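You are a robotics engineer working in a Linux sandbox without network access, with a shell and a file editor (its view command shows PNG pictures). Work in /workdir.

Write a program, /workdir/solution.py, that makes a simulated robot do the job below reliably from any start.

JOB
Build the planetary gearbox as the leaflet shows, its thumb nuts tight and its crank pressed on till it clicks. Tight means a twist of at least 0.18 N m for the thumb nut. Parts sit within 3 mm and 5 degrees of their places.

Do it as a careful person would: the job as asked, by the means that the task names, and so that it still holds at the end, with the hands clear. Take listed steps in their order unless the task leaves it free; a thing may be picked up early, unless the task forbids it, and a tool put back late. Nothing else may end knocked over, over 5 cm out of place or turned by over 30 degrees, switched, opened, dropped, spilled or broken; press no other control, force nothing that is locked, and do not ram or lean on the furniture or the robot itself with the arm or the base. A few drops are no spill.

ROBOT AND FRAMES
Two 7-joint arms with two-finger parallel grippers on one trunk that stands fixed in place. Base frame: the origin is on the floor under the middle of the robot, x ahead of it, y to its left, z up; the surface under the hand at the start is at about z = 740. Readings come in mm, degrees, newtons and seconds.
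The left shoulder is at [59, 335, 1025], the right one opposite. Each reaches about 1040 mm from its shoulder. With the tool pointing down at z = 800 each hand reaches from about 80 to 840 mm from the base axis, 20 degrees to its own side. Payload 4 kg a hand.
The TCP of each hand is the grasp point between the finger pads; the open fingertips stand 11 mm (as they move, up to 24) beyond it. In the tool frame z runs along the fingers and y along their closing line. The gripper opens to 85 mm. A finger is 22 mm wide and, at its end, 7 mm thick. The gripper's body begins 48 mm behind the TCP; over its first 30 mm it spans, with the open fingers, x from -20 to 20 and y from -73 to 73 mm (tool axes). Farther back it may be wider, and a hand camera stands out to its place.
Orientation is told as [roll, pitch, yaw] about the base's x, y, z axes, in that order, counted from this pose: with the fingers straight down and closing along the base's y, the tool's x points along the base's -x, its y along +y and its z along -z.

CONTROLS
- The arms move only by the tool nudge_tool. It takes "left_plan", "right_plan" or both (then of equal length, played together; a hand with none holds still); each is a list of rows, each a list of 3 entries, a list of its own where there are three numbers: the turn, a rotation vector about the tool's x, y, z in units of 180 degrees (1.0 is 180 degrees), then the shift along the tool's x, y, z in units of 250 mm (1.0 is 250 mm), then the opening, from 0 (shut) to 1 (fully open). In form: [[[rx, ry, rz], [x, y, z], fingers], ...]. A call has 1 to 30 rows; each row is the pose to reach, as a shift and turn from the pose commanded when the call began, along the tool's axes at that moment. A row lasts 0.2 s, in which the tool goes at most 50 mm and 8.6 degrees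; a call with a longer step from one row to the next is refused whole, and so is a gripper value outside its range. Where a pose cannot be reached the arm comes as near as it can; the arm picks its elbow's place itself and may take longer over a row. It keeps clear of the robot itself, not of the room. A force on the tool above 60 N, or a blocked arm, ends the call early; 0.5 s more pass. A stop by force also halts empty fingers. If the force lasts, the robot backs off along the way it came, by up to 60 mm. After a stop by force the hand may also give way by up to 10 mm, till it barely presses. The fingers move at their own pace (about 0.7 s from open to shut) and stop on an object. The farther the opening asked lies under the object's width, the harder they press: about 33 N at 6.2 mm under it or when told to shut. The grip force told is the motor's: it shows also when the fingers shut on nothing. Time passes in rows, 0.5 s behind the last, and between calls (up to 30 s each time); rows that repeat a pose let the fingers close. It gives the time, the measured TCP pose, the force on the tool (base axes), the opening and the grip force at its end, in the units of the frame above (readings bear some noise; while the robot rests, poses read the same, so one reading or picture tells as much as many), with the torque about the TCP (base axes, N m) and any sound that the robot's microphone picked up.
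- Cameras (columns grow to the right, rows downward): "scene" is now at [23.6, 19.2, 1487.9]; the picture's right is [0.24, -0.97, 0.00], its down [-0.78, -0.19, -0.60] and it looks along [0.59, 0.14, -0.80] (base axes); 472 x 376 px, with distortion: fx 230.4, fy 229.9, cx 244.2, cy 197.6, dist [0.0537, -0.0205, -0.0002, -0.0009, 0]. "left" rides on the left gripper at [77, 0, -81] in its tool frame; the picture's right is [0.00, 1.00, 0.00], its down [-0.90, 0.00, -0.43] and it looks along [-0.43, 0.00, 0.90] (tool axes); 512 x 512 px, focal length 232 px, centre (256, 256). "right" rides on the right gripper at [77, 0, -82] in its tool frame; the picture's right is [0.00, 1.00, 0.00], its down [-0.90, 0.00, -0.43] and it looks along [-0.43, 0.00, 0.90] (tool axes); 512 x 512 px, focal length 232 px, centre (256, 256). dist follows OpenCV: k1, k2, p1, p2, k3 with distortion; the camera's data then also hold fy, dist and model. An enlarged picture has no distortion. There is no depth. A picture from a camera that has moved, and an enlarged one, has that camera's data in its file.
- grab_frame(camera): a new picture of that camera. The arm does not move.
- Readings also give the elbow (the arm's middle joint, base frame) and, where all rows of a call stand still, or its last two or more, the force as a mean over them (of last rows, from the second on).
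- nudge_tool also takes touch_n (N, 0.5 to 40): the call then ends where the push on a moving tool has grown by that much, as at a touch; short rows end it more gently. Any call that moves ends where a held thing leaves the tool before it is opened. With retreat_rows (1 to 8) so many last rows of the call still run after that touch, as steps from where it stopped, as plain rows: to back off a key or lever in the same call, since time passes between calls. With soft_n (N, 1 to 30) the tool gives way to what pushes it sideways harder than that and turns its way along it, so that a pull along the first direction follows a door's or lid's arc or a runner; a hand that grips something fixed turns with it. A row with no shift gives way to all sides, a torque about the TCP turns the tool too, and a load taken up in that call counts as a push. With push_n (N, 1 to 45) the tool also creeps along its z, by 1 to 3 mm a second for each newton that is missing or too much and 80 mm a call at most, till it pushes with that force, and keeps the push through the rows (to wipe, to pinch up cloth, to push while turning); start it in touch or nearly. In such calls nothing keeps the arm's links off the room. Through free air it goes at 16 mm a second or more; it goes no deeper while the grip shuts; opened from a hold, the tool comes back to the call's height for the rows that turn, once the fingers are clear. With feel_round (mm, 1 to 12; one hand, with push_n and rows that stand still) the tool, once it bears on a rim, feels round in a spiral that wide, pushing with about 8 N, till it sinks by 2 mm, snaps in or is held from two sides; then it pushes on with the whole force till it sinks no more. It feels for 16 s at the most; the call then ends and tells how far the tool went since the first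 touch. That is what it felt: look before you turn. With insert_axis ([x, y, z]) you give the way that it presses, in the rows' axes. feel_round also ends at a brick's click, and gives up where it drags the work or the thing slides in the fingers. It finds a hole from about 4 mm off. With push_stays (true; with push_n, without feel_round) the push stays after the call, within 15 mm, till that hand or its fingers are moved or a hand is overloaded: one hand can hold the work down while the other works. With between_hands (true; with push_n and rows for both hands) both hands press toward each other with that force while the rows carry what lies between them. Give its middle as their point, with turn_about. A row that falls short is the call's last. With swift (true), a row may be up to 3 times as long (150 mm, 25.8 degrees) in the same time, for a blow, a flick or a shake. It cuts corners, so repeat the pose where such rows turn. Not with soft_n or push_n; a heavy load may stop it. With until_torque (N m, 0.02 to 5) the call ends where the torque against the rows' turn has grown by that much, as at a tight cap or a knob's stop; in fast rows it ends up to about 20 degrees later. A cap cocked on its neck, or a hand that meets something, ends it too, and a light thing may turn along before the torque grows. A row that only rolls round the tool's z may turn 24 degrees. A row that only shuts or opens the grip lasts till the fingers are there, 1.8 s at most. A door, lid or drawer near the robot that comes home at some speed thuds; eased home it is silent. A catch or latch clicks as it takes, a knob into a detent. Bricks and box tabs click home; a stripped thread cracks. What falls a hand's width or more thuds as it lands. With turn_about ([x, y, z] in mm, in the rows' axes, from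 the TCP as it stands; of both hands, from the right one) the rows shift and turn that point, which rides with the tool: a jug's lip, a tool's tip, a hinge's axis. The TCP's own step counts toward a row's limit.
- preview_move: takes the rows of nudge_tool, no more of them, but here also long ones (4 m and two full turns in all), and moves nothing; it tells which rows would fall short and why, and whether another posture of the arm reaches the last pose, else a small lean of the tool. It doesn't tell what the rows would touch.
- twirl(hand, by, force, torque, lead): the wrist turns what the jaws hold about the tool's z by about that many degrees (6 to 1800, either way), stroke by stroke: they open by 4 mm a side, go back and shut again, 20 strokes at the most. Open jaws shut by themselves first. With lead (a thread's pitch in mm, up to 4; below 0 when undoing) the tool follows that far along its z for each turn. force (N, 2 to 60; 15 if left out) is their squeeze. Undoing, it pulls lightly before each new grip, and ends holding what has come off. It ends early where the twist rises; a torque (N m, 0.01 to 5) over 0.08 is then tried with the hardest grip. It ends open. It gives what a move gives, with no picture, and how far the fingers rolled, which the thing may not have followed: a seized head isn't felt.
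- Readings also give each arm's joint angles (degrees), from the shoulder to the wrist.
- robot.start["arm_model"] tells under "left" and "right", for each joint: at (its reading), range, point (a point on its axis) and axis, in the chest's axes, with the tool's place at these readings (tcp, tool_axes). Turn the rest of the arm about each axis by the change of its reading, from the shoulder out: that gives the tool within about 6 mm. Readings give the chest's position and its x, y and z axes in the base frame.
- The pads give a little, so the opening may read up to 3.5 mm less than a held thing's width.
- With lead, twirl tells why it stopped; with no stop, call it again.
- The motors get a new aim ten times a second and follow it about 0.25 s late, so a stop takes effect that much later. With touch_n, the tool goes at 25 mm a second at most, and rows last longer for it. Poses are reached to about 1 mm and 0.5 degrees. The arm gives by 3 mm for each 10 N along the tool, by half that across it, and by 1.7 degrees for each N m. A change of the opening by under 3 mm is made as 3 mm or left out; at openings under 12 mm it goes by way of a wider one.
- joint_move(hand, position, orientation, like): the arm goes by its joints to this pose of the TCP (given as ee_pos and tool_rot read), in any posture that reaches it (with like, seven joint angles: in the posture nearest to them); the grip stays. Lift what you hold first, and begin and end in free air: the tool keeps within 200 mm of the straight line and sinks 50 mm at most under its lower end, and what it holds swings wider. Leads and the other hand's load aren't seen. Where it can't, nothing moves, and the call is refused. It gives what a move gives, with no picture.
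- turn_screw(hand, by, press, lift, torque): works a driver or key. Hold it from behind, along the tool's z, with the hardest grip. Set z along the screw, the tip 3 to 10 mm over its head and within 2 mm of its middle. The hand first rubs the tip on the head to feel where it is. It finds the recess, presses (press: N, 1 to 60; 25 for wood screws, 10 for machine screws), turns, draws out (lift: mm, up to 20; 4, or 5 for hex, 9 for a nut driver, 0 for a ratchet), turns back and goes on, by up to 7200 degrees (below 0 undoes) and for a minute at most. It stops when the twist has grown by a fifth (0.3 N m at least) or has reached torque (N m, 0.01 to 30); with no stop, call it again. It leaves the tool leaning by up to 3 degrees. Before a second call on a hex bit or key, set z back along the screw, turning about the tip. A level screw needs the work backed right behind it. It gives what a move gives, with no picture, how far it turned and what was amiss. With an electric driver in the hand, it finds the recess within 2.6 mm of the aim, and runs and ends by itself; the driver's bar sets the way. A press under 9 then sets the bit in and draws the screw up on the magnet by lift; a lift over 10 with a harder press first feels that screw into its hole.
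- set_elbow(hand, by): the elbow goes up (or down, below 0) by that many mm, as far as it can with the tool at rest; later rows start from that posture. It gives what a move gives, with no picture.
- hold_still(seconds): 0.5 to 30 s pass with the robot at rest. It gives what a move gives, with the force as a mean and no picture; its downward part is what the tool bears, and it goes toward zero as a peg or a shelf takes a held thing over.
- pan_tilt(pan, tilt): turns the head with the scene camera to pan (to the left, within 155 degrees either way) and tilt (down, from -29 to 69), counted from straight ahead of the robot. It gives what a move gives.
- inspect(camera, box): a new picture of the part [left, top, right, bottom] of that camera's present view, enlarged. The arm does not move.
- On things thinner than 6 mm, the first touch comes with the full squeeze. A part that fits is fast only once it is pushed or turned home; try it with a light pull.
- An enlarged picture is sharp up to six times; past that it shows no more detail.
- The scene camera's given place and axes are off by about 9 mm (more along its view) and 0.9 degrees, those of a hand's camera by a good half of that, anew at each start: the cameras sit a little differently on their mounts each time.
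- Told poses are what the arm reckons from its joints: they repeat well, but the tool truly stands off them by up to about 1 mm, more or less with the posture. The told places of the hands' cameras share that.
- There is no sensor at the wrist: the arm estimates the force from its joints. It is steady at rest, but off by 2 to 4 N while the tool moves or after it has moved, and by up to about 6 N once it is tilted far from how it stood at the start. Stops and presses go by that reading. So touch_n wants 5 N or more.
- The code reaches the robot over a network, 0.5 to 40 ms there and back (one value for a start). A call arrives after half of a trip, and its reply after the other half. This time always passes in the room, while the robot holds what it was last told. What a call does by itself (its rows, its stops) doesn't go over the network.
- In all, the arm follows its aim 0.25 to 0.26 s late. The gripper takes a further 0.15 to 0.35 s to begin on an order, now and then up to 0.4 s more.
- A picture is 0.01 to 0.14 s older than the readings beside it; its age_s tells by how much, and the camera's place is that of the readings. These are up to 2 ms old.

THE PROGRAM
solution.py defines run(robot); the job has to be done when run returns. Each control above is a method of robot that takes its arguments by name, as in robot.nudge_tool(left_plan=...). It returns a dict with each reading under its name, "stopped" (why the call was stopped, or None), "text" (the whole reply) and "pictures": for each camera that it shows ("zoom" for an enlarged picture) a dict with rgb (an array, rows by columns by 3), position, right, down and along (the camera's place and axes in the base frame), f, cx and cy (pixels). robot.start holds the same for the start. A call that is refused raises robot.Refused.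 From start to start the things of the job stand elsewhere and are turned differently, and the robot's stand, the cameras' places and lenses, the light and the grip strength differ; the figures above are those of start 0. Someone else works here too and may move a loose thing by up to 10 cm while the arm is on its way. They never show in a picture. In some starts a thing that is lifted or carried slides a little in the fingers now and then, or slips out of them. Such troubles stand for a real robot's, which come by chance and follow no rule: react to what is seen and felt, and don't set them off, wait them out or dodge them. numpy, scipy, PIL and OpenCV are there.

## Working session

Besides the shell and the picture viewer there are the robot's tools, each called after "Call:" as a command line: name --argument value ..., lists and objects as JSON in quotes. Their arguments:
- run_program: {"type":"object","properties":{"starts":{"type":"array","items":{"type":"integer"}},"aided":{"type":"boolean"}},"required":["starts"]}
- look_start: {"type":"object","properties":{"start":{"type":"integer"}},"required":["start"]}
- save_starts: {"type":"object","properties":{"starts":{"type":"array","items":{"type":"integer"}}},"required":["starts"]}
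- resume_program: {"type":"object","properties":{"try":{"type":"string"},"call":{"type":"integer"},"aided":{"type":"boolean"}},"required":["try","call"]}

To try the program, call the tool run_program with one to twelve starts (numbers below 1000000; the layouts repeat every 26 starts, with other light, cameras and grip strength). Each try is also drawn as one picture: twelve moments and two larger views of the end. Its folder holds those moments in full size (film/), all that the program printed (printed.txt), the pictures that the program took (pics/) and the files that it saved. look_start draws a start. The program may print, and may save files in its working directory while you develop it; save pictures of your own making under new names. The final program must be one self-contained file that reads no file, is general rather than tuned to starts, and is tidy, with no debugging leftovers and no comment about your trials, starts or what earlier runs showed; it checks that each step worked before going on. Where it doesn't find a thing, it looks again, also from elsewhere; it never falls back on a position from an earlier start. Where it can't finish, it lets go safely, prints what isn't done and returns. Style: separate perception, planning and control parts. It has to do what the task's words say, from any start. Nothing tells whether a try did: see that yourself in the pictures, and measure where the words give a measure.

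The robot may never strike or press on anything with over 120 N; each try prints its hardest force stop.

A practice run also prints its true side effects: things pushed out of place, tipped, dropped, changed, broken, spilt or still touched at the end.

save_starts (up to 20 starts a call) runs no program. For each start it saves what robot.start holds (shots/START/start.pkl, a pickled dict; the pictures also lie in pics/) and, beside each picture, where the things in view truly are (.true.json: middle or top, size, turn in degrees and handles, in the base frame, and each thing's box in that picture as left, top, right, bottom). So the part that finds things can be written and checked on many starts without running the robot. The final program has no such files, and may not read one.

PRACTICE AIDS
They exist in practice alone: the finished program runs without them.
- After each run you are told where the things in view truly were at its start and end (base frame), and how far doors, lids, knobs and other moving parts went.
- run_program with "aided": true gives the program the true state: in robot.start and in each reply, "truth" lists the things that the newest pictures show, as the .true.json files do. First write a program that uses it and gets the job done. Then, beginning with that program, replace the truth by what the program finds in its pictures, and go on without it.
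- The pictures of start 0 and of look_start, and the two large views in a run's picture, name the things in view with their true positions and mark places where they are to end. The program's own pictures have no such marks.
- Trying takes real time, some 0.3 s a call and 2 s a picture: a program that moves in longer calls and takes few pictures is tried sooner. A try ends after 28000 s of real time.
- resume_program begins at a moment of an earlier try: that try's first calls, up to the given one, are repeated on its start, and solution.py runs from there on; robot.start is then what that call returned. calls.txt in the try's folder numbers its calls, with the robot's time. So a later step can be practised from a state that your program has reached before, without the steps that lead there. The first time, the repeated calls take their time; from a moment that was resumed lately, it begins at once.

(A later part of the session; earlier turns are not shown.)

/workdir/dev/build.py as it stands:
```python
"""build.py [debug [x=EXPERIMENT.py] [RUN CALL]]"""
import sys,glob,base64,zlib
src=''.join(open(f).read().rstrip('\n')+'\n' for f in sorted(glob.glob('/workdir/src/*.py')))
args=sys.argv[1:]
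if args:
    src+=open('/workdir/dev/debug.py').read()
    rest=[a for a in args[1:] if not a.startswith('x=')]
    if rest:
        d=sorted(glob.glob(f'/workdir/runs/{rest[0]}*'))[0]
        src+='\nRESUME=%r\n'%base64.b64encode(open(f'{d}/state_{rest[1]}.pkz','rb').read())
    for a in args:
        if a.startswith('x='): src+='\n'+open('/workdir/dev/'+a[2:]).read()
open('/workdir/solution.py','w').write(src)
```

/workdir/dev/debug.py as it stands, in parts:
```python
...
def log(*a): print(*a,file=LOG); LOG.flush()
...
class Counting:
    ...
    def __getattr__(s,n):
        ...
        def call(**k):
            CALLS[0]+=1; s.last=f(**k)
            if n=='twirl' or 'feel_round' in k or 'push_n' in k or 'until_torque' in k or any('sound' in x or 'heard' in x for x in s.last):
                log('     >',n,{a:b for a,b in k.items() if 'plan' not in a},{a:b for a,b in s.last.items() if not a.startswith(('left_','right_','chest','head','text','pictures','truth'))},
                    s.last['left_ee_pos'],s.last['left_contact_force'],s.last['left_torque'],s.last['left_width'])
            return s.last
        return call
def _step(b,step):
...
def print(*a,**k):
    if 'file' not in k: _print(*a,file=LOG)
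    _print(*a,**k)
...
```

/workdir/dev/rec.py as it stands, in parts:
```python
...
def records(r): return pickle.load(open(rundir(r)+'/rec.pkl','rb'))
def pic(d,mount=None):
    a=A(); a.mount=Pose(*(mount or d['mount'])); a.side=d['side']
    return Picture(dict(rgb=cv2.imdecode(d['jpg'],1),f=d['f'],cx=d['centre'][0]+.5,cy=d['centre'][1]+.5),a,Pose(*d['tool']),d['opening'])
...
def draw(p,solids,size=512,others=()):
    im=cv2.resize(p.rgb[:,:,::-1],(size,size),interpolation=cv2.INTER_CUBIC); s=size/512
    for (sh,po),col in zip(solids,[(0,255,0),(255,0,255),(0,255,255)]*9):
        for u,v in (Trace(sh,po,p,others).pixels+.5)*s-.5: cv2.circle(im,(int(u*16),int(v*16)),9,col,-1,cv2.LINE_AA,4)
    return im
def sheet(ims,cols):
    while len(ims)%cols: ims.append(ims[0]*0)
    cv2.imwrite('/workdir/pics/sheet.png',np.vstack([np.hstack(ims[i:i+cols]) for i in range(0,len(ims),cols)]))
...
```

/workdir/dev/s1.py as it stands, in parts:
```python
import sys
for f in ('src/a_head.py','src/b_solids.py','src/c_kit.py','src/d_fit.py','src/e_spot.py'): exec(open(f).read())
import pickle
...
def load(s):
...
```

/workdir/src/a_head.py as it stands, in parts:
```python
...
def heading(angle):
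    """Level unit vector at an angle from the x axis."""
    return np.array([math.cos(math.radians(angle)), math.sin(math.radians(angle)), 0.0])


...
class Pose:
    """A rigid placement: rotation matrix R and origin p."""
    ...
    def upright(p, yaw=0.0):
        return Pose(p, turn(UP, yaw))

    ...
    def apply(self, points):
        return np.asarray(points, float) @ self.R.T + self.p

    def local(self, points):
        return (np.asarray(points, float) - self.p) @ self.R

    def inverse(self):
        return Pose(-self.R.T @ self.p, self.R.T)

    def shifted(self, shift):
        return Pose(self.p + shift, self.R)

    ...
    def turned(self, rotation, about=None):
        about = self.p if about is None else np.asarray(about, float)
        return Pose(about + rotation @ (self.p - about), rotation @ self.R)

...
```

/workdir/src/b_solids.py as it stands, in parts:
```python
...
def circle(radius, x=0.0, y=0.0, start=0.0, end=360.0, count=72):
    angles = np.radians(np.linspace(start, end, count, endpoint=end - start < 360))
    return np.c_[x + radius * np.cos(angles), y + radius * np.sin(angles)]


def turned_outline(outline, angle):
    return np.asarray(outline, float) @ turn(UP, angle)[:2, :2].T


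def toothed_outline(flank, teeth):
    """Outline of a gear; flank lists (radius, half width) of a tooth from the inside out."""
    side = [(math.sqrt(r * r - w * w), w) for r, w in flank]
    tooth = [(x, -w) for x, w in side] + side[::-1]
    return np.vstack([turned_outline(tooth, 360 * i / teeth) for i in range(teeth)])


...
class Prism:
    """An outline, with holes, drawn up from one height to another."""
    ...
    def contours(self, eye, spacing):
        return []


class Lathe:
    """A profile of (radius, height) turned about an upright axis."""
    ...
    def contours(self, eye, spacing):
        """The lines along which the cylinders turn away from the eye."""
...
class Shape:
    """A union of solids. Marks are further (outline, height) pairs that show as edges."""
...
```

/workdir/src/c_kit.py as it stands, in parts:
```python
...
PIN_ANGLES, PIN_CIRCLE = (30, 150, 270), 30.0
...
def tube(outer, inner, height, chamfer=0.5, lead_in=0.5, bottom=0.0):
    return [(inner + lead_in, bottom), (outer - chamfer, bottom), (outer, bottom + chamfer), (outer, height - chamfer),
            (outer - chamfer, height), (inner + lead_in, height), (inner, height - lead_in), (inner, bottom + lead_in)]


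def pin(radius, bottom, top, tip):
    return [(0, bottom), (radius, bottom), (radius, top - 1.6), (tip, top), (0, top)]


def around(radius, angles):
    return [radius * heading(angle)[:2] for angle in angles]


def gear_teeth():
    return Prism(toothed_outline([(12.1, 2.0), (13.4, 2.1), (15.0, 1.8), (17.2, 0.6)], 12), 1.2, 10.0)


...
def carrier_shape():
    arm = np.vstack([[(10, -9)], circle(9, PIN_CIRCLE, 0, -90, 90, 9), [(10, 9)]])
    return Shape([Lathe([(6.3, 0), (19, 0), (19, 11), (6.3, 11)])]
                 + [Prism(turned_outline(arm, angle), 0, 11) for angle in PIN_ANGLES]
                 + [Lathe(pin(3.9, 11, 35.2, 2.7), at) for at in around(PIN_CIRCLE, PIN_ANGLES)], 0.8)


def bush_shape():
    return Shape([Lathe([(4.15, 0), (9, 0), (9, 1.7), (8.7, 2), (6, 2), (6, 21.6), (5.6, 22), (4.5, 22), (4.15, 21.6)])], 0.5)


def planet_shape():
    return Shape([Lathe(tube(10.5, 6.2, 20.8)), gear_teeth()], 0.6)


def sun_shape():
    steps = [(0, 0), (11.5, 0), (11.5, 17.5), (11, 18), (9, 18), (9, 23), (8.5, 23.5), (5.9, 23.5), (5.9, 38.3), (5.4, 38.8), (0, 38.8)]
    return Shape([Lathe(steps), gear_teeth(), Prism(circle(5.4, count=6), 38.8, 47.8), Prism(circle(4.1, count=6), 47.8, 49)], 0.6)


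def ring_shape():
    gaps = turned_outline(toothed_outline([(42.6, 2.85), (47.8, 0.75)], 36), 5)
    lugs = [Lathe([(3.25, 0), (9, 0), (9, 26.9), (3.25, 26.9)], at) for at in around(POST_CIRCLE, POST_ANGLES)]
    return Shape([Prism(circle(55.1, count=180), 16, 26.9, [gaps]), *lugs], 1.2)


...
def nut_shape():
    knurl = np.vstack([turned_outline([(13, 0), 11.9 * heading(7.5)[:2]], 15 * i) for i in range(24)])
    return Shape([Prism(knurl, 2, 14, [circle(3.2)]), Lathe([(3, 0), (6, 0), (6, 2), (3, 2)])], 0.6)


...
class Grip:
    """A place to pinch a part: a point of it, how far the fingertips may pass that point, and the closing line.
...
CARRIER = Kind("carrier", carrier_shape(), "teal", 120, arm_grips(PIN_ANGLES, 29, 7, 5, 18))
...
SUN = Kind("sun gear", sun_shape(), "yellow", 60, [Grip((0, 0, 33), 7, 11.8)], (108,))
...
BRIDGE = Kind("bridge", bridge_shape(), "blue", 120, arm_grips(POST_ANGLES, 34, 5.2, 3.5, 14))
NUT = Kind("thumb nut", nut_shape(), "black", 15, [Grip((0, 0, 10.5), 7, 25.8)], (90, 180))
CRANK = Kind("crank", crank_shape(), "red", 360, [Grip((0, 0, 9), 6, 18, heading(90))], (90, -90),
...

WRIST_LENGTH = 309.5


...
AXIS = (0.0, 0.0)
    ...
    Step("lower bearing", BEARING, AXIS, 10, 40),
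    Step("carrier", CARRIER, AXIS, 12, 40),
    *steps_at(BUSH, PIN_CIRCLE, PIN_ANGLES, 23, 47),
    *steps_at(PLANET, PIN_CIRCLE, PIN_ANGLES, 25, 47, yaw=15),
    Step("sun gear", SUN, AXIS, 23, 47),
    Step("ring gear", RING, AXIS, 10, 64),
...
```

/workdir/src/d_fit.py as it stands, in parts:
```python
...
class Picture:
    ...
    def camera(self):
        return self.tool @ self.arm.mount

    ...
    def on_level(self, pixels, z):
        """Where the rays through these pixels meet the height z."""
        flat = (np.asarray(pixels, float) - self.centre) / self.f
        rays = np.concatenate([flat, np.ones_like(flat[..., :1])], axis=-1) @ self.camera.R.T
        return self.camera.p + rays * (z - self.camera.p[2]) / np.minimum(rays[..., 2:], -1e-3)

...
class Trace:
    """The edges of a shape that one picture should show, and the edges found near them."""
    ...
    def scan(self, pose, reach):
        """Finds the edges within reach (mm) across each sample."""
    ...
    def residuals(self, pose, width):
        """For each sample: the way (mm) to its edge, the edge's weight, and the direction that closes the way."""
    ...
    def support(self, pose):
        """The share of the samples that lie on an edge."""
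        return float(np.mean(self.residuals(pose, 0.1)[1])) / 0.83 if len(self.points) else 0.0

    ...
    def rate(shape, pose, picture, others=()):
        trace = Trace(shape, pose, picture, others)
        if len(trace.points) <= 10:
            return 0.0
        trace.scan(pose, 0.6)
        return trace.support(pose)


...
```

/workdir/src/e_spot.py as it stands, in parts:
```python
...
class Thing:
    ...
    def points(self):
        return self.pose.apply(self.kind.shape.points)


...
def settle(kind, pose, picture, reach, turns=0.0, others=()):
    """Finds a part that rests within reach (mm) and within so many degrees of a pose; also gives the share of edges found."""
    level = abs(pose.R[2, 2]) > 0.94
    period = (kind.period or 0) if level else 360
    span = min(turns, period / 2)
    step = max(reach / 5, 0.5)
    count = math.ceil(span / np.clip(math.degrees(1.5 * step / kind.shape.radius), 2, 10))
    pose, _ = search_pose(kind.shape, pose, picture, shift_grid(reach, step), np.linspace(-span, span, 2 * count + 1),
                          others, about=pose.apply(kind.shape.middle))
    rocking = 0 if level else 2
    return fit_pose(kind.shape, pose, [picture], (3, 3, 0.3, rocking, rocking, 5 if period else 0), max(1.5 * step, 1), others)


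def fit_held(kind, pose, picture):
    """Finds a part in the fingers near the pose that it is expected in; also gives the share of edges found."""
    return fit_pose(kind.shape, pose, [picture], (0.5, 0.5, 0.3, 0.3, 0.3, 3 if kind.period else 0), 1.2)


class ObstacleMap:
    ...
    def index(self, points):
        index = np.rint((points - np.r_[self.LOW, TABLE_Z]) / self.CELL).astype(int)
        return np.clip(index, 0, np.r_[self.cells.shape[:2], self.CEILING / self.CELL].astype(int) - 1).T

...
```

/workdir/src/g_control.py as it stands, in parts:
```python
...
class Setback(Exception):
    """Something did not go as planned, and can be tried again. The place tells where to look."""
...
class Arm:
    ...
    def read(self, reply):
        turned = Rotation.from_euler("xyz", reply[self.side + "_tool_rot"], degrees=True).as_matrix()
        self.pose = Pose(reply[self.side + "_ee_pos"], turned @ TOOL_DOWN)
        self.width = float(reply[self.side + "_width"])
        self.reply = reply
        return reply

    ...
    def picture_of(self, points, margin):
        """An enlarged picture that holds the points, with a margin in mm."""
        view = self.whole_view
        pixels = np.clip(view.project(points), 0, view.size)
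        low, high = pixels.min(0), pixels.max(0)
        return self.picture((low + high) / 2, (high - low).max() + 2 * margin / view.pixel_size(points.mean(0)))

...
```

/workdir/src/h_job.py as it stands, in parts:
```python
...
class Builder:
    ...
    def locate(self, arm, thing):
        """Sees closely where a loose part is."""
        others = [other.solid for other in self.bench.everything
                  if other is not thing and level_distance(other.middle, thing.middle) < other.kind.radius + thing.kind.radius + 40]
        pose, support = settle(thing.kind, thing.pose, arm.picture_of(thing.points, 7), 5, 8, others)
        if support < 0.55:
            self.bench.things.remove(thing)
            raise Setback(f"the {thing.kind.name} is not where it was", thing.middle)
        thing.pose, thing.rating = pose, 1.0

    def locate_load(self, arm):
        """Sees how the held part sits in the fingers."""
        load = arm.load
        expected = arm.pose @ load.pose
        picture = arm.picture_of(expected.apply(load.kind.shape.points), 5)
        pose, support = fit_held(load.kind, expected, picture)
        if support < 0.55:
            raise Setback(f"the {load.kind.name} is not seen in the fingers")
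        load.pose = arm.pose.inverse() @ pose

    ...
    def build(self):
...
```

Call:
run_program --starts '[11]' --aided true

```text
start 11: the program ran to its end; ended at 554 s after 297 calls; force stops 0; side effects: gb sun is still touched; picture: runs/013_start11/film.png
truly, at the start (base frame, mm): gearbox base middle [646.0, 133.0, 772.0], turned -80.0 degrees; large bearing middle [511.0, 173.0, 744.0], turned 68.0 degrees; large bearing middle [655.0, 10.0, 744.0], turned -173.0 degrees; planet carrier middle [602.0, 520.0, 758.0], turned 92.0 degrees; brass bush middle [711.0, -29.0, 751.0], turned 179.0 degrees; planet gear middle [527.0, -141.0, 750.0], turned -132.0 degrees; brass bush middle [467.0, -142.0, 751.0], turned -145.0 degrees; planet gear middle [752.0, -173.0, 750.0], turned 126.0 degrees; brass bush middle [773.0, 178.0, 751.0], turned -148.0 degrees; planet gear middle [694.0, -275.0, 750.0], turned -44.0 degrees; sun gear middle [486.0, 99.0, 764.0], turned 178.0 degrees; ring gear middle [601.0, 350.0, 754.0], turned -98.0 degrees; spacer middle [669.0, -52.0, 746.0], turned -21.0 degrees; spacer middle [460.0, 187.0, 746.0], turned 52.0 degrees; spacer middle [689.0, -213.0, 746.0], turned 63.0 degrees; top bridge middle [786.0, 330.0, 744.0], turned -70.0 degrees
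truly, at the end (base frame, mm): gearbox base middle [646.0, 133.0, 772.0], turned -80.0 degrees; large bearing middle [638.0, 132.0, 754.0], turned 78.0 degrees; large bearing middle [655.0, 10.0, 744.0], turned -173.0 degrees; planet carrier middle [643.0, 125.0, 769.0], turned 38.0 degrees; brass bush middle [608.0, 127.0, 774.0], turned -142.0 degrees; planet gear middle [657.0, 107.0, 775.0], turned -122.0 degrees; brass bush middle [657.0, 108.0, 774.0], turned -107.0 degrees; planet gear middle [649.0, 159.0, 775.0], turned -122.0 degrees; brass bush middle [649.0, 159.0, 774.0], turned -153.0 degrees; planet gear middle [609.0, 126.0, 775.0], turned -3.0 degrees; sun gear middle [638.0, 131.0, 851.0], turned -176.0 degrees; ring gear middle [601.0, 350.0, 754.0], turned -98.0 degrees; spacer middle [669.0, -52.0, 746.0], turned -21.0 degrees; spacer middle [460.0, 187.0, 746.0], turned 52.0 degrees; spacer middle [689.0, -213.0, 746.0], turned 63.0 degrees; top bridge middle [786.0, 330.0, 744.0], turned -70.0 degrees
lower bearing above 0.25 lateral [ 0.22 -0.24]
   seen [-0.12 -0.26 -0.89] 0.0 0.7 0.88
carrier above 1.81 lateral [-0.13 -0.21]
   seen [-0.76 -0.42 -1.49] 0.2 0.1 0.86
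bush 1 above -0.55 lateral [ 0.32 -0.69]
   seen [-0.28 -0.5  -1.64] 0.0 0.5 0.84
bush 2 above -0.49 lateral [ 0.3  -0.33]
   seen [ 0.3  -0.32 -2.83] -0.0 0.7 0.86
bush 3 above -0.79 lateral [-0.33 -0.21]
   seen [-0.3  -0.8  -2.31] -0.0 0.5 0.89
planet gear 1 above -0.22 lateral [ 0.29 -0.54]
   seen [ 0.37 -0.3   0.38] 1.2 0.2 0.76
planet gear 2 above 0.63 lateral [0.83 0.  ]
   seen [0.66 0.65 0.82] -0.2 0.6 0.76
planet gear 3 above 0.94 lateral [ 0.26 -0.55]
   seen [ 0.48 -0.23  0.23] -0.7 0.8 0.75
sun gear: the sun gear is not seen in the fingers
Not done: holding
```

```bash
cd /workdir && grep -E "view|TRUTH|sun" runs/013_start11/log.txt | cut -c1-420 | head -40; ls runs/013_start11 | head -30
```

```text
  bench: bearing 512,168 l0 r0.73; bearing 658,6 l0 r0.69; bridge 760,332 l0 r0.90; bush 714,-33 l0 r0.81; bush 471,-143 l0 r0.71; bush 774,174 l0 r0.70; carrier 603,518 l0 r0.72; crank 816,50 l85 r0.83; gearbox 647,130 l0 r1.00; planet gear 755,-174 l0 r0.79; planet gear 528,-145 l0 r0.77; planet gear 696,-278 l0 r0.74; ring gear 591,354 l0 r0.80; spacer 462,181 l0 r0.80; spacer 673,-55 l0 r0.75; spacer 691,-214 l0 
  bench: bearing 511,173 l0 r0.74; bearing 655,10 l0 r0.69; bridge 759,335 l0 r0.91; bush 710,-29 l0 r0.81; bush 773,178 l0 r0.70; bush 467,-143 l0 r0.70; carrier 603,520 l0 r0.75; crank 814,53 l85 r0.78; gearbox 646,133 l0 r1.00; planet gear 751,-173 l0 r0.76; planet gear 526,-142 l0 r0.76; planet gear 693,-275 l0 r0.72; ring gear 590,358 l0 r0.80; spacer 460,187 l0 r0.80; spacer 669,-51 l0 r0.75; spacer 688,-213 l0
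  view 27 thumb nut -90 0 190 0
  view 28 thumb nut -90 30 150 -130
  view 29 thumb nut -90 0 170 90
  view 30 thumb nut 0 0 190 0
  view 31 thumb nut 0 0 170 90
  view 32 thumb nut 90 0 190 0
  view 33 thumb nut 90 0 170 90
   TRUTH thumb nut [{'name': 'gearbox base', 'centre': [646.0, 133.0, 772.0], 'size': [152.0, 144.0, 64.0], 'yaw': -80.0, 'tilt': 0, 'foot_top_z': [740.0, 804.0]}, {'name': 'large bearing', 'centre': [638.0, 132.0, 754.0], 'size': [28.0, 28.0, 8.0], 'yaw': 78.0, 'tilt': 0, 'foot_top_z': [750.0, 758.0]}, {'name': 'large bearing', 'centre': [655.0, 10.0, 744.0], 'size': [28.0, 28.0, 8.0], 'yaw': -173.0, 'tilt': 0, 'foo
  view 34 carrier -90 0 190 0
  view 35 carrier -90 0 170 90
  view 36 carrier 0 0 190 0
  view 37 carrier 0 0 170 90
  view 38 carrier 90 0 190 0
  view 39 carrier 90 0 170 90
   TRUTH carrier [{'name': 'gearbox base', 'centre': [646.0, 133.0, 772.0], 'size': [152.0, 144.0, 64.0], 'yaw': -80.0, 'tilt': 0, 'foot_top_z': [740.0, 804.0]}, {'name': 'large bearing', 'centre': [638.0, 132.0, 754.0], 'size': [28.0, 28.0, 8.0], 'yaw': 78.0, 'tilt': 0, 'foot_top_z': [750.0, 758.0]}, {'name': 'large bearing', 'centre': [655.0, 10.0, 744.0], 'size': [28.0, 28.0, 8.0], 'yaw': -173.0, 'tilt': 0, 'foot_
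STEP sun gear call 289 clock 540.1 cpu 121
  take left sun gear [486.09  98.41 739.43] yaw 28.3 lean 0.0 tilt 0 wrist [491.  41.   4.]
   fit #72 sun gear [485.05  98.66 739.68] yaw 28.3 lean 0.0 sup 0.60 d [-0.04  0.26  0.25] [0. 0. 0.]
   fit #73 sun gear [636.87 132.06 825.36] yaw 34.2 lean 0.6 sup 0.55 d [-0.    0.3   0.38] [ 0.2 -0.2 -0.1]
sun gear: the sun gear is not seen in the fingers
calls.txt
film
film.png
log.txt
pics
printed.txt
rec.pkl
solution.py
state_130.pkz
state_145.pkz
state_160.pkz
state_185.pkz
state_214.pkz
state_229.pkz
state_260.pkz
state_289.pkz
state_62.pkz
```

```bash
cd /workdir && python3 - <<'E'
import re,ast
for l in open('runs/013_start11/log.txt'):
    if 'TRUTH' in l:
        t=ast.literal_eval(l[l.index('['):])
        print([(x['name'],x['size'],x['foot_top_z']) for x in t])
E
cat > dev/v.py <<'E'
exec(open('/workdir/dev/rec.py').read().split("if __name__")[0])
E
python3 - <<'E'
exec(open('/workdir/dev/v.py').read())
R=records('013'); ims=[]
for i in (72,73):
    d=R[i]; n,p,M,s=d['fits'][0]; ims+= [draw(pic(d),[],500),draw(pic(d),[(SUN.shape,Pose(p,M))],500)][:2 if i==72 else 2]
ims=ims[:1]+ims[2:]
for i in (28,29,35): ims.append(draw(pic(R[i]),[],500))
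sheet(ims,3)
E
```

```text
[('gearbox base', [152.0, 144.0, 64.0], [740.0, 804.0]), ('large bearing', [28.0, 28.0, 8.0], [750.0, 758.0]), ('large bearing', [28.0, 28.0, 8.0], [740.0, 748.0]), ('planet carrier', [70.0, 63.0, 35.0], [740.0, 775.0]), ('brass bush', [18.0, 18.0, 22.0], [740.0, 762.0]), ('planet gear', [34.0, 34.0, 21.0], [740.0, 761.0]), ('brass bush', [18.0, 18.0, 22.0], [740.0, 762.0]), ('planet gear', [34.0, 34.0, 21.0], [740.0, 761.0]), ('brass bush', [18.0, 18.0, 22.0], [740.0, 762.0]), ('planet gear', [34.0, 34.0, 21.0], [740.0, 761.0]), ('sun gear', [34.0, 34.0, 49.0], [740.0, 789.0]), ('ring gear', [125.0, 126.0, 27.0], [740.0, 767.0]), ('spacer', [15.0, 15.0, 12.0], [740.0, 752.0]), ('spacer', [15.0, 15.0, 12.0], [740.0, 752.0]), ('spacer', [15.0, 15.0, 12.0], [740.0, 752.0]), ('top bridge', [126.0, 112.0, 8.0], [740.0, 748.0])]
[('gearbox base', [152.0, 144.0, 64.0], [740.0, 804.0]), ('large bearing', [28.0, 28.0, 8.0], [750.0, 758.0]), ('large bearing', [28.0, 28.0, 8.0], [740.0, 748.0]), ('planet carrier', [70.0, 63.0, 35.0], [740.0, 775.0]), ('brass bush', [18.0, 18.0, 22.0], [740.0, 762.0]), ('planet gear', [34.0, 34.0, 21.0], [740.0, 761.0]), ('brass bush', [18.0, 18.0, 22.0], [740.0, 762.0]), ('planet gear', [34.0, 34.0, 21.0], [740.0, 761.0]), ('brass bush', [18.0, 18.0, 22.0], [740.0, 762.0]), ('planet gear', [34.0, 34.0, 21.0], [740.0, 761.0]), ('sun gear', [34.0, 34.0, 49.0], [740.0, 789.0]), ('ring gear', [125.0, 126.0, 27.0], [740.0, 767.0]), ('spacer', [15.0, 15.0, 12.0], [740.0, 752.0]), ('spacer', [15.0, 15.0, 12.0], [740.0, 752.0]), ('spacer', [15.0, 15.0, 12.0], [740.0, 752.0]), ('top bridge', [126.0, 112.0, 8.0], [740.0, 748.0])]
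```

View /workdir/pics/sheet.png

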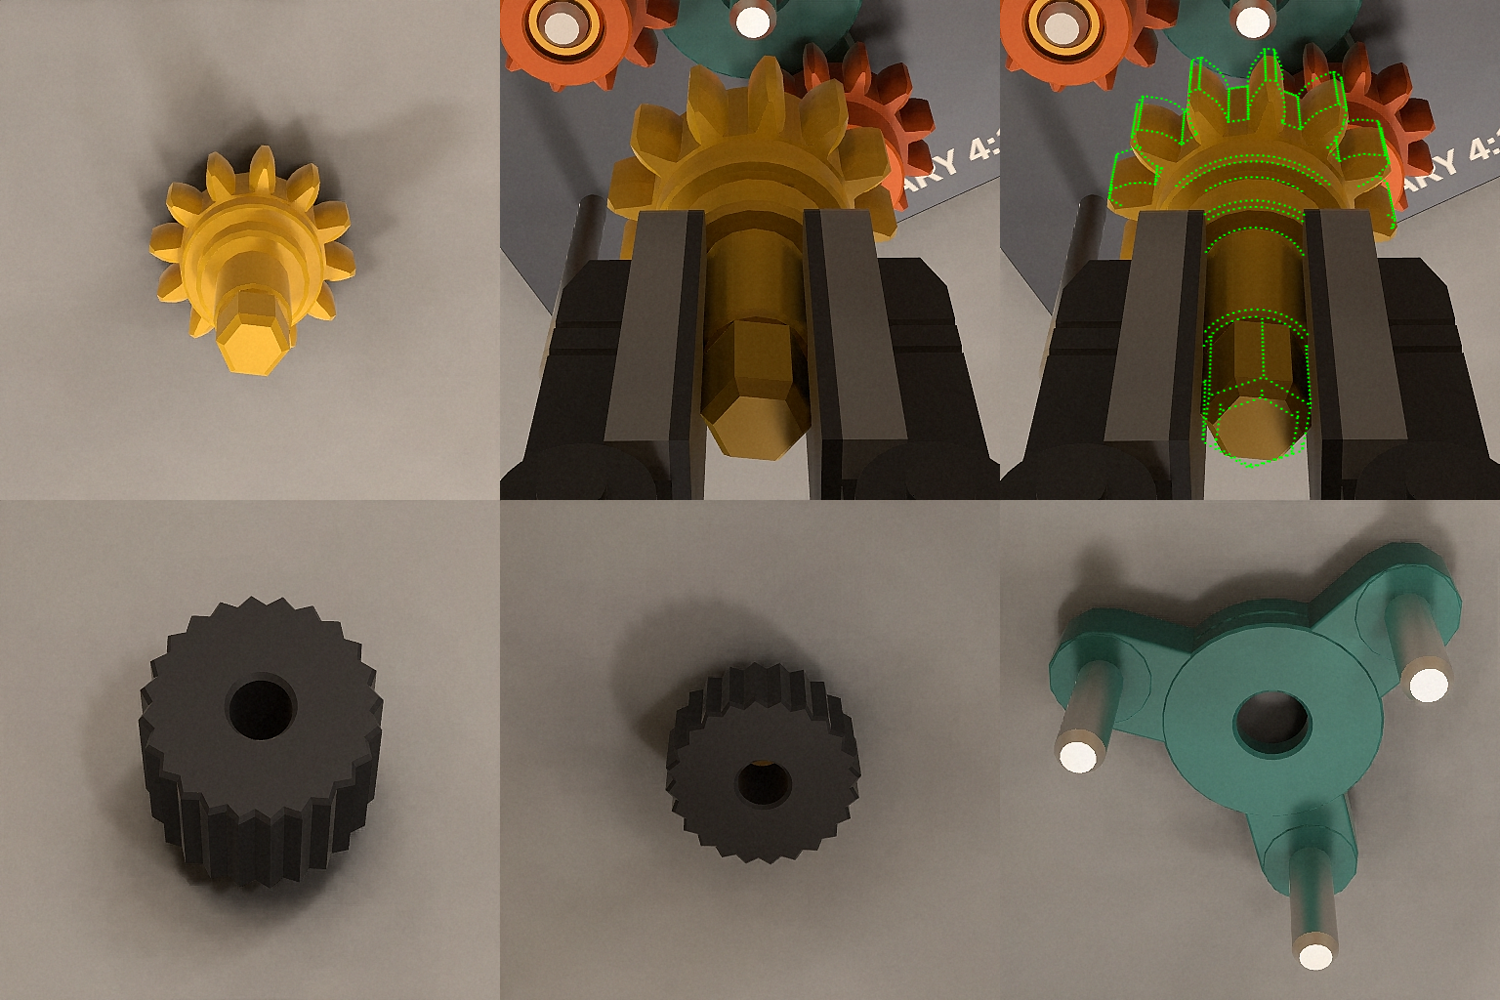

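```bash
cd /workdir && cat > dev/pf.py <<'E'
"""parametric shape fit on recorded pictures. groups: list of [pose, spread, [pictures], others]"""
exec(open('/workdir/dev/v.py').read())
from scipy.spatial import cKDTree
def pfit(build,P,groups,rounds=5,fixed=(),prior=1.0,reach=1.0):
    names=[k for k in P if k not in fixed]; P=dict(P); P0=dict(P)
    for it in range(rounds):
        sh=build(**P); alts=[build(**{**P,k:P[k]+0.1}) for k in names]
        n=len(names)+6*len(groups); N=np.zeros((n,n)); r=np.zeros(n); sup=[]
        for i,k in enumerate(names): N[i,i]+=1/prior**2; r[i]-=(P[k]-P0[k])/prior**2
        w=reach*0.5*0.62**it
        for gi,g in enumerate(groups):
            pose,spread,pics=g[:3]; others=g[3] if len(g)>3 else ()
            o=len(names)+6*gi; sp=np.r_[spread[:3],np.radians(spread[3:])]; N[o:o+6,o:o+6]+=np.diag(np.maximum(sp,1e-5)**-2)
            for p in pics:
                t=Trace(sh,pose,p,others)
                if len(t.points)<10: continue
                t.scan(pose,max(3*w,.5)); gap,wt,pull=t.residuals(pose,max(w,0.1)); sup.append(round(t.support(pose),2))
                J=np.zeros((len(gap),n)); eye=pose.local(p.camera.p)
                for i,a in enumerate(alts):
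                    c=[l for s in a.solids for l in s.contours(eye,a.spacing)]
                    ap=np.vstack([a.points]+[x for x,_ in c]); ad=np.vstack([a.directions]+[x for _,x in c])
                    _,idx=cKDTree(ap).query(t.points,6); d=ap[idx]-t.points[:,None]; e=ad[idx]
                    d-=e*(d*e).sum(2,keepdims=True)
                    cost=np.linalg.norm(d,axis=2)+(1-np.abs((e*t.directions[:,None]).sum(2)))*5
                    d=d[np.arange(len(d)),cost.argmin(1)]; d[np.linalg.norm(d,axis=1)>0.16]=0
                    J[:,i]=((d@pose.R.T)*pull).sum(1)/0.1
                J[:,o:o+3]=pull; J[:,o+3:o+6]=np.cross(pose.apply(t.points)-pose.p,pull)
                wt=wt/0.4**2; N+=J.T@(J*wt[:,None]); r+=J.T@(gap*wt)
        x=np.linalg.solve(N,r)*1.3
        for i,k in enumerate(names): P[k]+=x[i]
        for gi,g in enumerate(groups):
            s=x[len(names)+6*gi:][:6]; g[0]=g[0].turned(Rotation.from_rotvec(s[3:]).as_matrix()).shifted(s[:3])
    print({k:round(float(v),2) for k,v in P.items()}); print('support',sup)
    for g in groups: print('  ',g[0].p,round(g[0].yaw,1),round(g[0].lean,1))
    return P,build(**P)
def fitted(d,name):
    return [Pose(p,M) for n,p,M,s in d['fits'] if n==name][-1]
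E
cat > dev/f1.py <<'E'
exec(open('/workdir/dev/pf.py').read())
A12,A13=records('012'),records('013')
def sun(r1=11.5,z1=17.5,r2=9,z2=23,r3=5.9,z3=38.6,hx=5.75,z4=47.5,hx2=4.6,tb=1.2,tt=10,tip=17.2,tw=.6,w1=2.1,w2=1.8):
    steps=[(0,0),(r1,0),(r1,z1),(r2,z1),(r2,z2),(r3,z2),(r3,z3),(0,z3)]
    teeth=Prism(toothed_outline([(12.1,2.0),(13.4,w1),(15.0,w2),(tip,tw)],12),tb,tt)
    return Shape([Lathe(steps),teeth,Prism(circle(hx,count=6),z3,z4),Prism(circle(hx2,count=6),z4,49)],0.6)
import inspect
def dflt(f): return {k:v.default for k,v in inspect.signature(f).parameters.items()}
T=Pose.upright((0,0,0),30)
p=fitted(A12[59],'sun gear'); p.p[2]=740
q=fitted(A13[72],'sun gear')@T; q.p[2]=740
G=[[p,(1,1,.05,0,0,2),[pic(A12[59])]],[q,(1,1,.05,0,0,2),[pic(A13[72])]],
   [fitted(A12[60],'sun gear'),(1,1,.2,.2,.2,2),[pic(A12[60])]],[fitted(A13[73],'sun gear')@T,(1,1,.2,.2,.2,2),[pic(A13[73])]]]
P,sh=pfit(sun,dflt(sun),G,7)
ims=[draw(g[2][0],[(sh,g[0])],500) for g in G[1:]]
def nut(r=13,ri=11.9,top=14,bot=2,hole=3.2,ch=3.8):
    knurl=np.vstack([turned_outline([(r,0),ri*heading(7.5)[:2]],15*i) for i in range(24)])
    return Shape([Prism(knurl,bot,top,[circle(hole)]),Lathe([(3,0),(6,0),(6,bot),(3,bot)])],0.6,[(circle(ch),top)])
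pics=[pic(A13[i]) for i in range(27,34)]
c=np.mean([p.on_level(p.size/2,747) for p in pics],0)
po,s=settle(NUT,Pose([c[0],c[1],740]),pics[3],6,8); po.p[2]=740
G=[[po,(2,2,0,0,0,3),pics]]
P,sh=pfit(nut,dflt(nut),G,8,reach=2)
ims+=[draw(p,[(sh,G[0][0])],500) for p in pics[1:3]]
def carrier(r=19,h=11,ha=11,w=9,top=35.2,hole=6.3,pr=3.9,tip=2.7):
    arm=np.vstack([[(10,-w)],circle(w,PIN_CIRCLE,0,-90,90,9),[(10,w)]])
    return Shape([Lathe([(hole,0),(r,0),(r,h),(hole,h)])]+[Prism(turned_outline(arm,a),0,ha) for a in PIN_ANGLES]+[Lathe(pin(pr,ha,top,tip),at) for at in around(PIN_CIRCLE,PIN_ANGLES)],0.8)
pics=[pic(A13[i]) for i in range(34,40)]
po=Pose.upright([593.9,519.2,740],92.8); po,_=settle(CARRIER,po,pics[2],4,4); po.p[2]=740
G=[[po,(2,2,0,0,0,3),pics]]
P,sh=pfit(carrier,dflt(carrier),G,8,reach=2)
ims+=[draw(pics[1],[(sh,G[0][0])],500)]
sheet(ims,3)
E
python3 dev/f1.py
```

```text
{'r1': 11.2, 'z1': 19.04, 'r2': 8.98, 'z2': 23.46, 'r3': 5.67, 'z3': 39.87, 'hx': 5.32, 'z4': 47.59, 'hx2': 4.13, 'tb': 4.05, 'tt': 11.39, 'tip': 17.24, 'tw': 0.67, 'w1': 2.28, 'w2': 2.13}
support [0.74, 0.76, 0.79, 0.78]
   [485.05  98.52 740.11] -1.6 0.0
   [485.27  98.54 739.99] 58.3 0.0
   [637.58 131.76 825.33] 36.0 0.1
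   [637.08 132.02 825.27] 64.1 0.8
{'r': 12.99, 'ri': 11.73, 'top': 14.5, 'bot': 2.58, 'hole': 3.39, 'ch': 3.31}
support [0.76, 0.49, 0.67, 0.78, 0.69, 0.76, 0.65]
   [401.89  -8.41 740.  ] 4.3 0.0
{'r': 18.69, 'h': 11.07, 'ha': 10.53, 'w': 8.82, 'top': 35.0, 'hole': 6.68, 'pr': 3.78, 'tip': 2.66}
support [0.64, 0.56, 0.75, 0.76, 0.6, 0.69]
   [594.59 519.49 740.  ] 92.3 0.0
```

View /workdir/pics/sheet.png

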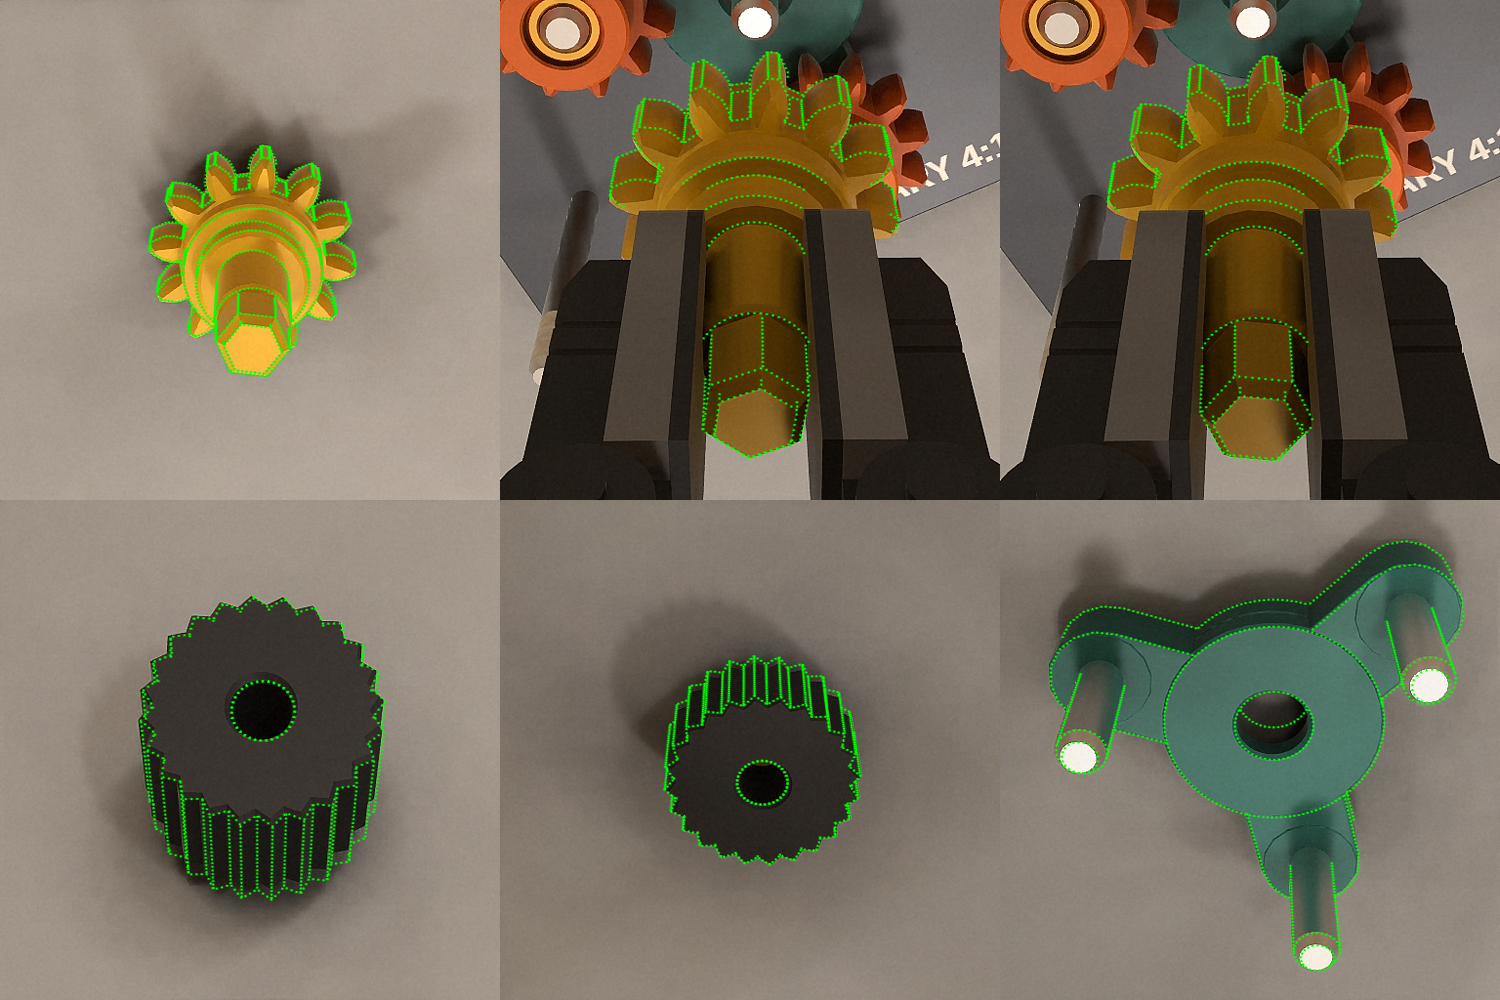

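```bash
cd /workdir && cat > dev/f2.py <<'E'
exec(open('/workdir/dev/pf.py').read())
import inspect
def dflt(f): return {k:v.default for k,v in inspect.signature(f).parameters.items()}
A12,A13=records('012'),records('013')
def nut(r=13,ri=11.73,top=14.5,bot=4.6,hole=3.39):
    knurl=np.vstack([turned_outline([(r,0),ri*heading(7.5)[:2]],15*i) for i in range(24)])
    return Shape([Prism(knurl,bot,top,[circle(hole)]),Lathe([(3,0),(6,0),(6,bot),(3,bot)])],0.6)
pics=[pic(A13[i]) for i in range(27,34)]
G=[[Pose.upright([401.89,-8.41,740],4.3),(2,2,0,0,0,3),pics]]
G+=[[fitted(A12[i],'thumb nut'),(1,1,.1,.2,.2,2),[pic(A12[i])]] for i in (90,95,100)]
P,sh=pfit(nut,dflt(nut),G,8,reach=1.5)
def planet(r=10.5,h=20.8,hole=6.2,tb=2.05,tt=9.4,tip=17.24,tw=.67,w1=2.28,w2=2.13):
    return Shape([Lathe(tube(r,hole,h)),Prism(toothed_outline([(12.1,2.0),(13.4,w1),(15.0,w2),(tip,tw)],12),tb,tt)],0.6)
G=[]
for i in (45,50,55):
    p=fitted(A12[i],'planet gear'); p.p[2]=740; G.append([p,(1,1,.05,0,0,2),[pic(A12[i])]])
G+=[[fitted(A12[i],'planet gear'),(1,1,.1,.2,.2,2),[pic(A12[i])]] for i in (46,51,56)]
P,sh=pfit(planet,dflt(planet),G,8)
def bush(r=6,h=22,hole=4.15,fr=9,fh=2,c=.4):
    return Shape([Lathe([(hole,0),(fr,0),(fr,fh-.3),(fr-.3,fh),(r,fh),(r,h-c),(r-c,h),(hole+.35,h),(hole,h-.4)])],0.5)
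G=[]
for i in (31,36,41):
    p=fitted(A12[i],'bush'); p.p[2]=740; G.append([p,(1,1,.05,0,0,0),[pic(A12[i])]])
G+=[[fitted(A12[i],'bush'),(1,1,.1,.2,.2,0),[pic(A12[i])]] for i in (32,37,42)]
P,sh=pfit(bush,dflt(bush),G,6)
E
python3 dev/f2.py
```

```text
{'r': 12.99, 'ri': 11.83, 'top': 14.47, 'bot': 4.46, 'hole': 3.34}
support [0.74, 0.51, 0.76, 0.76, 0.76, 0.76, 0.74, 0.77, 0.89, 0.82]
   [401.88  -8.41 740.  ] 4.3 0.0
   [698.43 141.83 825.82] 55.3 0.4
   [599.56 178.21 825.14] 41.0 0.3
   [617.38  74.16 827.34] 10.6 1.1
{'r': 10.49, 'h': 21.45, 'hole': 6.11, 'tb': 2.35, 'tt': 10.22, 'tip': 17.18, 'tw': 0.65, 'w1': 2.18, 'w2': 1.98}
support [0.76, 0.77, 0.77, 0.86, 0.83, 0.85]
   [ 526.77 -141.38  740.11] -12.4 0.0
   [409.21  80.61 740.01] 32.6 0.0
   [410.23  80.56 740.03] 17.4 0.0
   [657.1  108.68 825.82] -1.0 0.1
   [647.07 159.84 824.86] 117.3 0.4
   [609.99 126.88 826.63] 25.3 0.4
{'r': 6.03, 'h': 21.16, 'hole': 4.01, 'fr': 9.01, 'fh': 0.79, 'c': 0.48}
support [0.85, 0.85, 0.85, 0.88, 0.86, 0.87]
   [ 466.31 -141.57  739.99] -0.0 0.0
   [409.49  79.73 739.99] -60.0 0.0
   [409.71  80.28 740.  ] 30.0 0.0
   [655.92 108.23 825.11] 27.9 0.2
   [646.75 158.84 825.23] -1.0 0.2
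   [607.25 126.86 824.96] 42.9 0.3
```

```bash
cd /workdir && python3 - <<'E'
s=open('src/c_kit.py').read()
def rep(a,b):
    global s
    assert a in s,a
    s=s.replace(a,b)
rep('''def gear_teeth():
    return Prism(toothed_outline([(12.1, 2.0), (13.4, 2.1), (15.0, 1.8), (17.2, 0.6)], 12), 1.2, 10.0)''','''def gear_teeth(bottom, top):
    return Prism(toothed_outline([(12.1, 2.0), (13.4, 2.2), (15.0, 2.05), (17.2, 0.66)], 12), bottom, top)''')
rep('''Shape([Lathe(tube(10.5, 6.2, 20.8)), gear_teeth()], 0.6)''','''Shape([Lathe(tube(10.5, 6.15, 21.3)), gear_teeth(2.3, 10.1)], 0.6)''')
i=s.index('def sun_shape'); j=s.index('def ring_shape')
s=s[:i]+'''def sun_hexagon():
    return [Prism(circle(5.35, count=6), 39.9, 47.6), Prism(circle(4.15, count=6), 47.6, 49)]


def sun_shape():
    steps = [(0, 0), (11.2, 0), (11.2, 19), (9, 19), (9, 23.5), (5.7, 23.5), (5.7, 39.9), (0, 39.9)]
    return Shape([Lathe(steps), gear_teeth(4.1, 11.4), *sun_hexagon()], 0.6)


'''+s[j:]
rep("(13, 0), 11.9 *","(13, 0), 11.8 *")
rep("Prism(knurl, 2, 14, [circle(3.2)]), Lathe([(3, 0), (6, 0), (6, 2), (3, 2)])","Prism(knurl, 4.5, 14.5, [circle(3.35)]), Lathe([(3, 0), (6, 0), (6, 4.5), (3, 4.5)])")
rep("[(4.15, 0), (9, 0), (9, 1.7), (8.7, 2), (6, 2), (6, 21.6), (5.6, 22), (4.5, 22), (4.15, 21.6)]","[(4.1, 0), (9, 0), (9, 1.2), (8.7, 1.5), (6, 1.5), (6, 21.2), (5.55, 21.7), (4.4, 21.7), (4.1, 21.3)]")
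rep("np.vstack([[(10, -9)], circle(9, PIN_CIRCLE, 0, -90, 90, 9), [(10, 9)]])","np.vstack([[(10, -8.85)], circle(8.85, PIN_CIRCLE, 0, -90, 90, 9), [(10, 8.85)]])")
rep("[(6.3, 0), (19, 0), (19, 11), (6.3, 11)]","[(6.7, 0), (18.7, 0), (18.7, 11), (6.7, 11)]")
rep("angle), 0, 11) for angle in PIN_ANGLES]","angle), 0, 10.6) for angle in PIN_ANGLES]")
rep("pin(3.9, 11, 35.2, 2.7)","pin(3.8, 10.6, 35, 2.65)")
rep("Grip((0, 0, 10.5), 7, 25.8)","Grip((0, 0, 11), 6, 25.8)")
rep('CARRIER, AXIS, 12, 40','CARRIER, AXIS, 11.5, 40'); rep("PIN_ANGLES, 23, 47","PIN_ANGLES, 22.7, 47"); rep("PIN_ANGLES, 25, 47","PIN_ANGLES, 24.5, 47"); rep("SUN, AXIS, 23, 47","SUN, AXIS, 22.7, 47")
rep("\nWRIST_LENGTH","SUN_HEXAGON = Shape(sun_hexagon(), 0.3)\n\nWRIST_LENGTH")
open('src/c_kit.py','w').write(s)
s=open('src/e_spot.py').read()
rep("(3, 3, 0.3, rocking, rocking, 5 if period else 0)","(3, 3, 0.3 * rocking, rocking, rocking, 5 if period else 0)")
rep("def fit_held(",'''def with_hexagon_right(pose, picture, others=()):
    """The sun's pose, turned on by a tooth where its hexagon says so."""
    return max((pose, pose @ Pose.upright((0, 0, 0), 30)), key=lambda turned: Trace.rate(SUN_HEXAGON, turned, picture, others))


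def fit_held(''')
open('src/e_spot.py','w').write(s)
s=open('src/h_job.py').read()
rep('''        pose, support = settle(thing.kind, thing.pose, arm.picture_of(thing.points, 7), 5, 8, others)
        if support < 0.55:''','''        picture = arm.picture_of(thing.points, 7)
        pose, support = settle(thing.kind, thing.pose, picture, 5, 8, others)
        if support < 0.5:''')
rep("        if support < 0.55:\n            raise Setback(f\"the {load","        if support < 0.5:\n            raise Setback(f\"the {load")
rep('''        load.pose = arm.pose.inverse() @ pose''','''        if load.kind is SUN:
            pose = with_hexagon_right(pose, picture)
        load.pose = arm.pose.inverse() @ pose''')
open('src/h_job.py','w').write(s)
s=open('dev/debug.py').read()
rep("            return s.last\n","""            if 'touch_n' in k or n=='twirl':
                extra=[l for l in s.last['text'].splitlines() if not l.startswith(('left_','right_','chest','head','clock'))]
                if extra: log('     text',' | '.join(extra)[:330])
            return s.last
""")
open('dev/debug.py','w').write(s)
E
python3 dev/build.py debug x=x1.py 013 289
```

```text
(no output)
```

Call:
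resume_program --try "013_start11" --call 289

```text
start 11: the program ran to its end; ended at 1594 s after 288 calls; force stops 0; side effects: none; picture: runs/014_start11/film.png
truly, at the start (base frame, mm): gearbox base middle [646.0, 133.0, 772.0], turned -80.0 degrees; large bearing middle [511.0, 173.0, 744.0], turned 68.0 degrees; large bearing middle [655.0, 10.0, 744.0], turned -173.0 degrees; planet carrier middle [602.0, 520.0, 758.0], turned 92.0 degrees; brass bush middle [711.0, -29.0, 751.0], turned 179.0 degrees; planet gear middle [527.0, -141.0, 750.0], turned -132.0 degrees; brass bush middle [467.0, -142.0, 751.0], turned -145.0 degrees; planet gear middle [752.0, -173.0, 750.0], turned 126.0 degrees; brass bush middle [773.0, 178.0, 751.0], turned -148.0 degrees; planet gear middle [694.0, -275.0, 750.0], turned -44.0 degrees; sun gear middle [486.0, 99.0, 764.0], turned 178.0 degrees; ring gear middle [601.0, 350.0, 754.0], turned -98.0 degrees; spacer middle [669.0, -52.0, 746.0], turned -21.0 degrees; spacer middle [460.0, 187.0, 746.0], turned 52.0 degrees; spacer middle [689.0, -213.0, 746.0], turned 63.0 degrees; top bridge middle [786.0, 330.0, 744.0], turned -70.0 degrees
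truly, at the end (base frame, mm): gearbox base middle [645.0, 133.0, 772.0], turned -80.0 degrees; large bearing middle [637.0, 132.0, 754.0], turned 79.0 degrees; large bearing middle [637.0, 132.0, 797.0], turned -164.0 degrees; planet carrier middle [641.0, 126.0, 769.0], turned 39.0 degrees; brass bush middle [607.0, 127.0, 774.0], turned -141.0 degrees; planet gear middle [656.0, 109.0, 775.0], turned -122.0 degrees; brass bush middle [655.0, 109.0, 774.0], turned -107.0 degrees; planet gear middle [648.0, 159.0, 775.0], turned -123.0 degrees; brass bush middle [648.0, 160.0, 774.0], turned -153.0 degrees; planet gear middle [608.0, 127.0, 775.0], turned -1.0 degrees; sun gear middle [637.0, 132.0, 787.0], turned -145.0 degrees; ring gear middle [634.0, 124.0, 763.0], turned 160.0 degrees; spacer middle [597.0, 178.0, 783.0], turned 34.0 degrees; spacer middle [698.0, 142.0, 783.0], turned 63.0 degrees; spacer middle [616.0, 73.0, 783.0], turned 103.0 degrees; top bridge middle [652.0, 134.0, 793.0], turned -80.0 degrees
sun gear above 0.81 lateral [0.41 0.45]
   seen [-0.61  0.44  1.44] 0.5 0.2 0.77
ring gear above 3.51 lateral [0.43 0.92]
   seen [ 0.11  0.08 -0.34] 0.0 0.7 0.74
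spacer 1 above -0.49 lateral [ 0.52 -0.05]
   seen [-0.07 -0.   -0.34] 0.0 0.3 0.72
spacer 2 above 0.05 lateral [-0.16  0.04]
   seen [ 0.24 -0.26 -0.65] 0.0 0.7 0.8
spacer 3 above 0.29 lateral [ 0.6  -0.31]
   seen [-0.04  0.13 -1.31] 0.0 0.1 0.81
bridge above -0.21 lateral [-0.    0.17]
   seen [-0.11  0.37  0.29] 0.0 0.3 0.85
upper bearing above 2.1 lateral [-0.34  0.21]
   seen [-0.24 -0.33 -0.35] 0.0 0.4 0.85
thumb nut 1 above 6.09 lateral [-0.12 -0.45]
   seen [0.26 0.33 0.15] 6.1 1.9 0.78
thumb nut 2 above 6.78 lateral [-0.58 -0.37]
   seen [ 0.16 -0.02  0.06] 1.1 1.9 0.87
thumb nut 3 above 6.95 lateral [-0.12 -1.03]
   seen [0.5  0.28 0.11] 2.7 2.3 0.84
Not done: experiment
```

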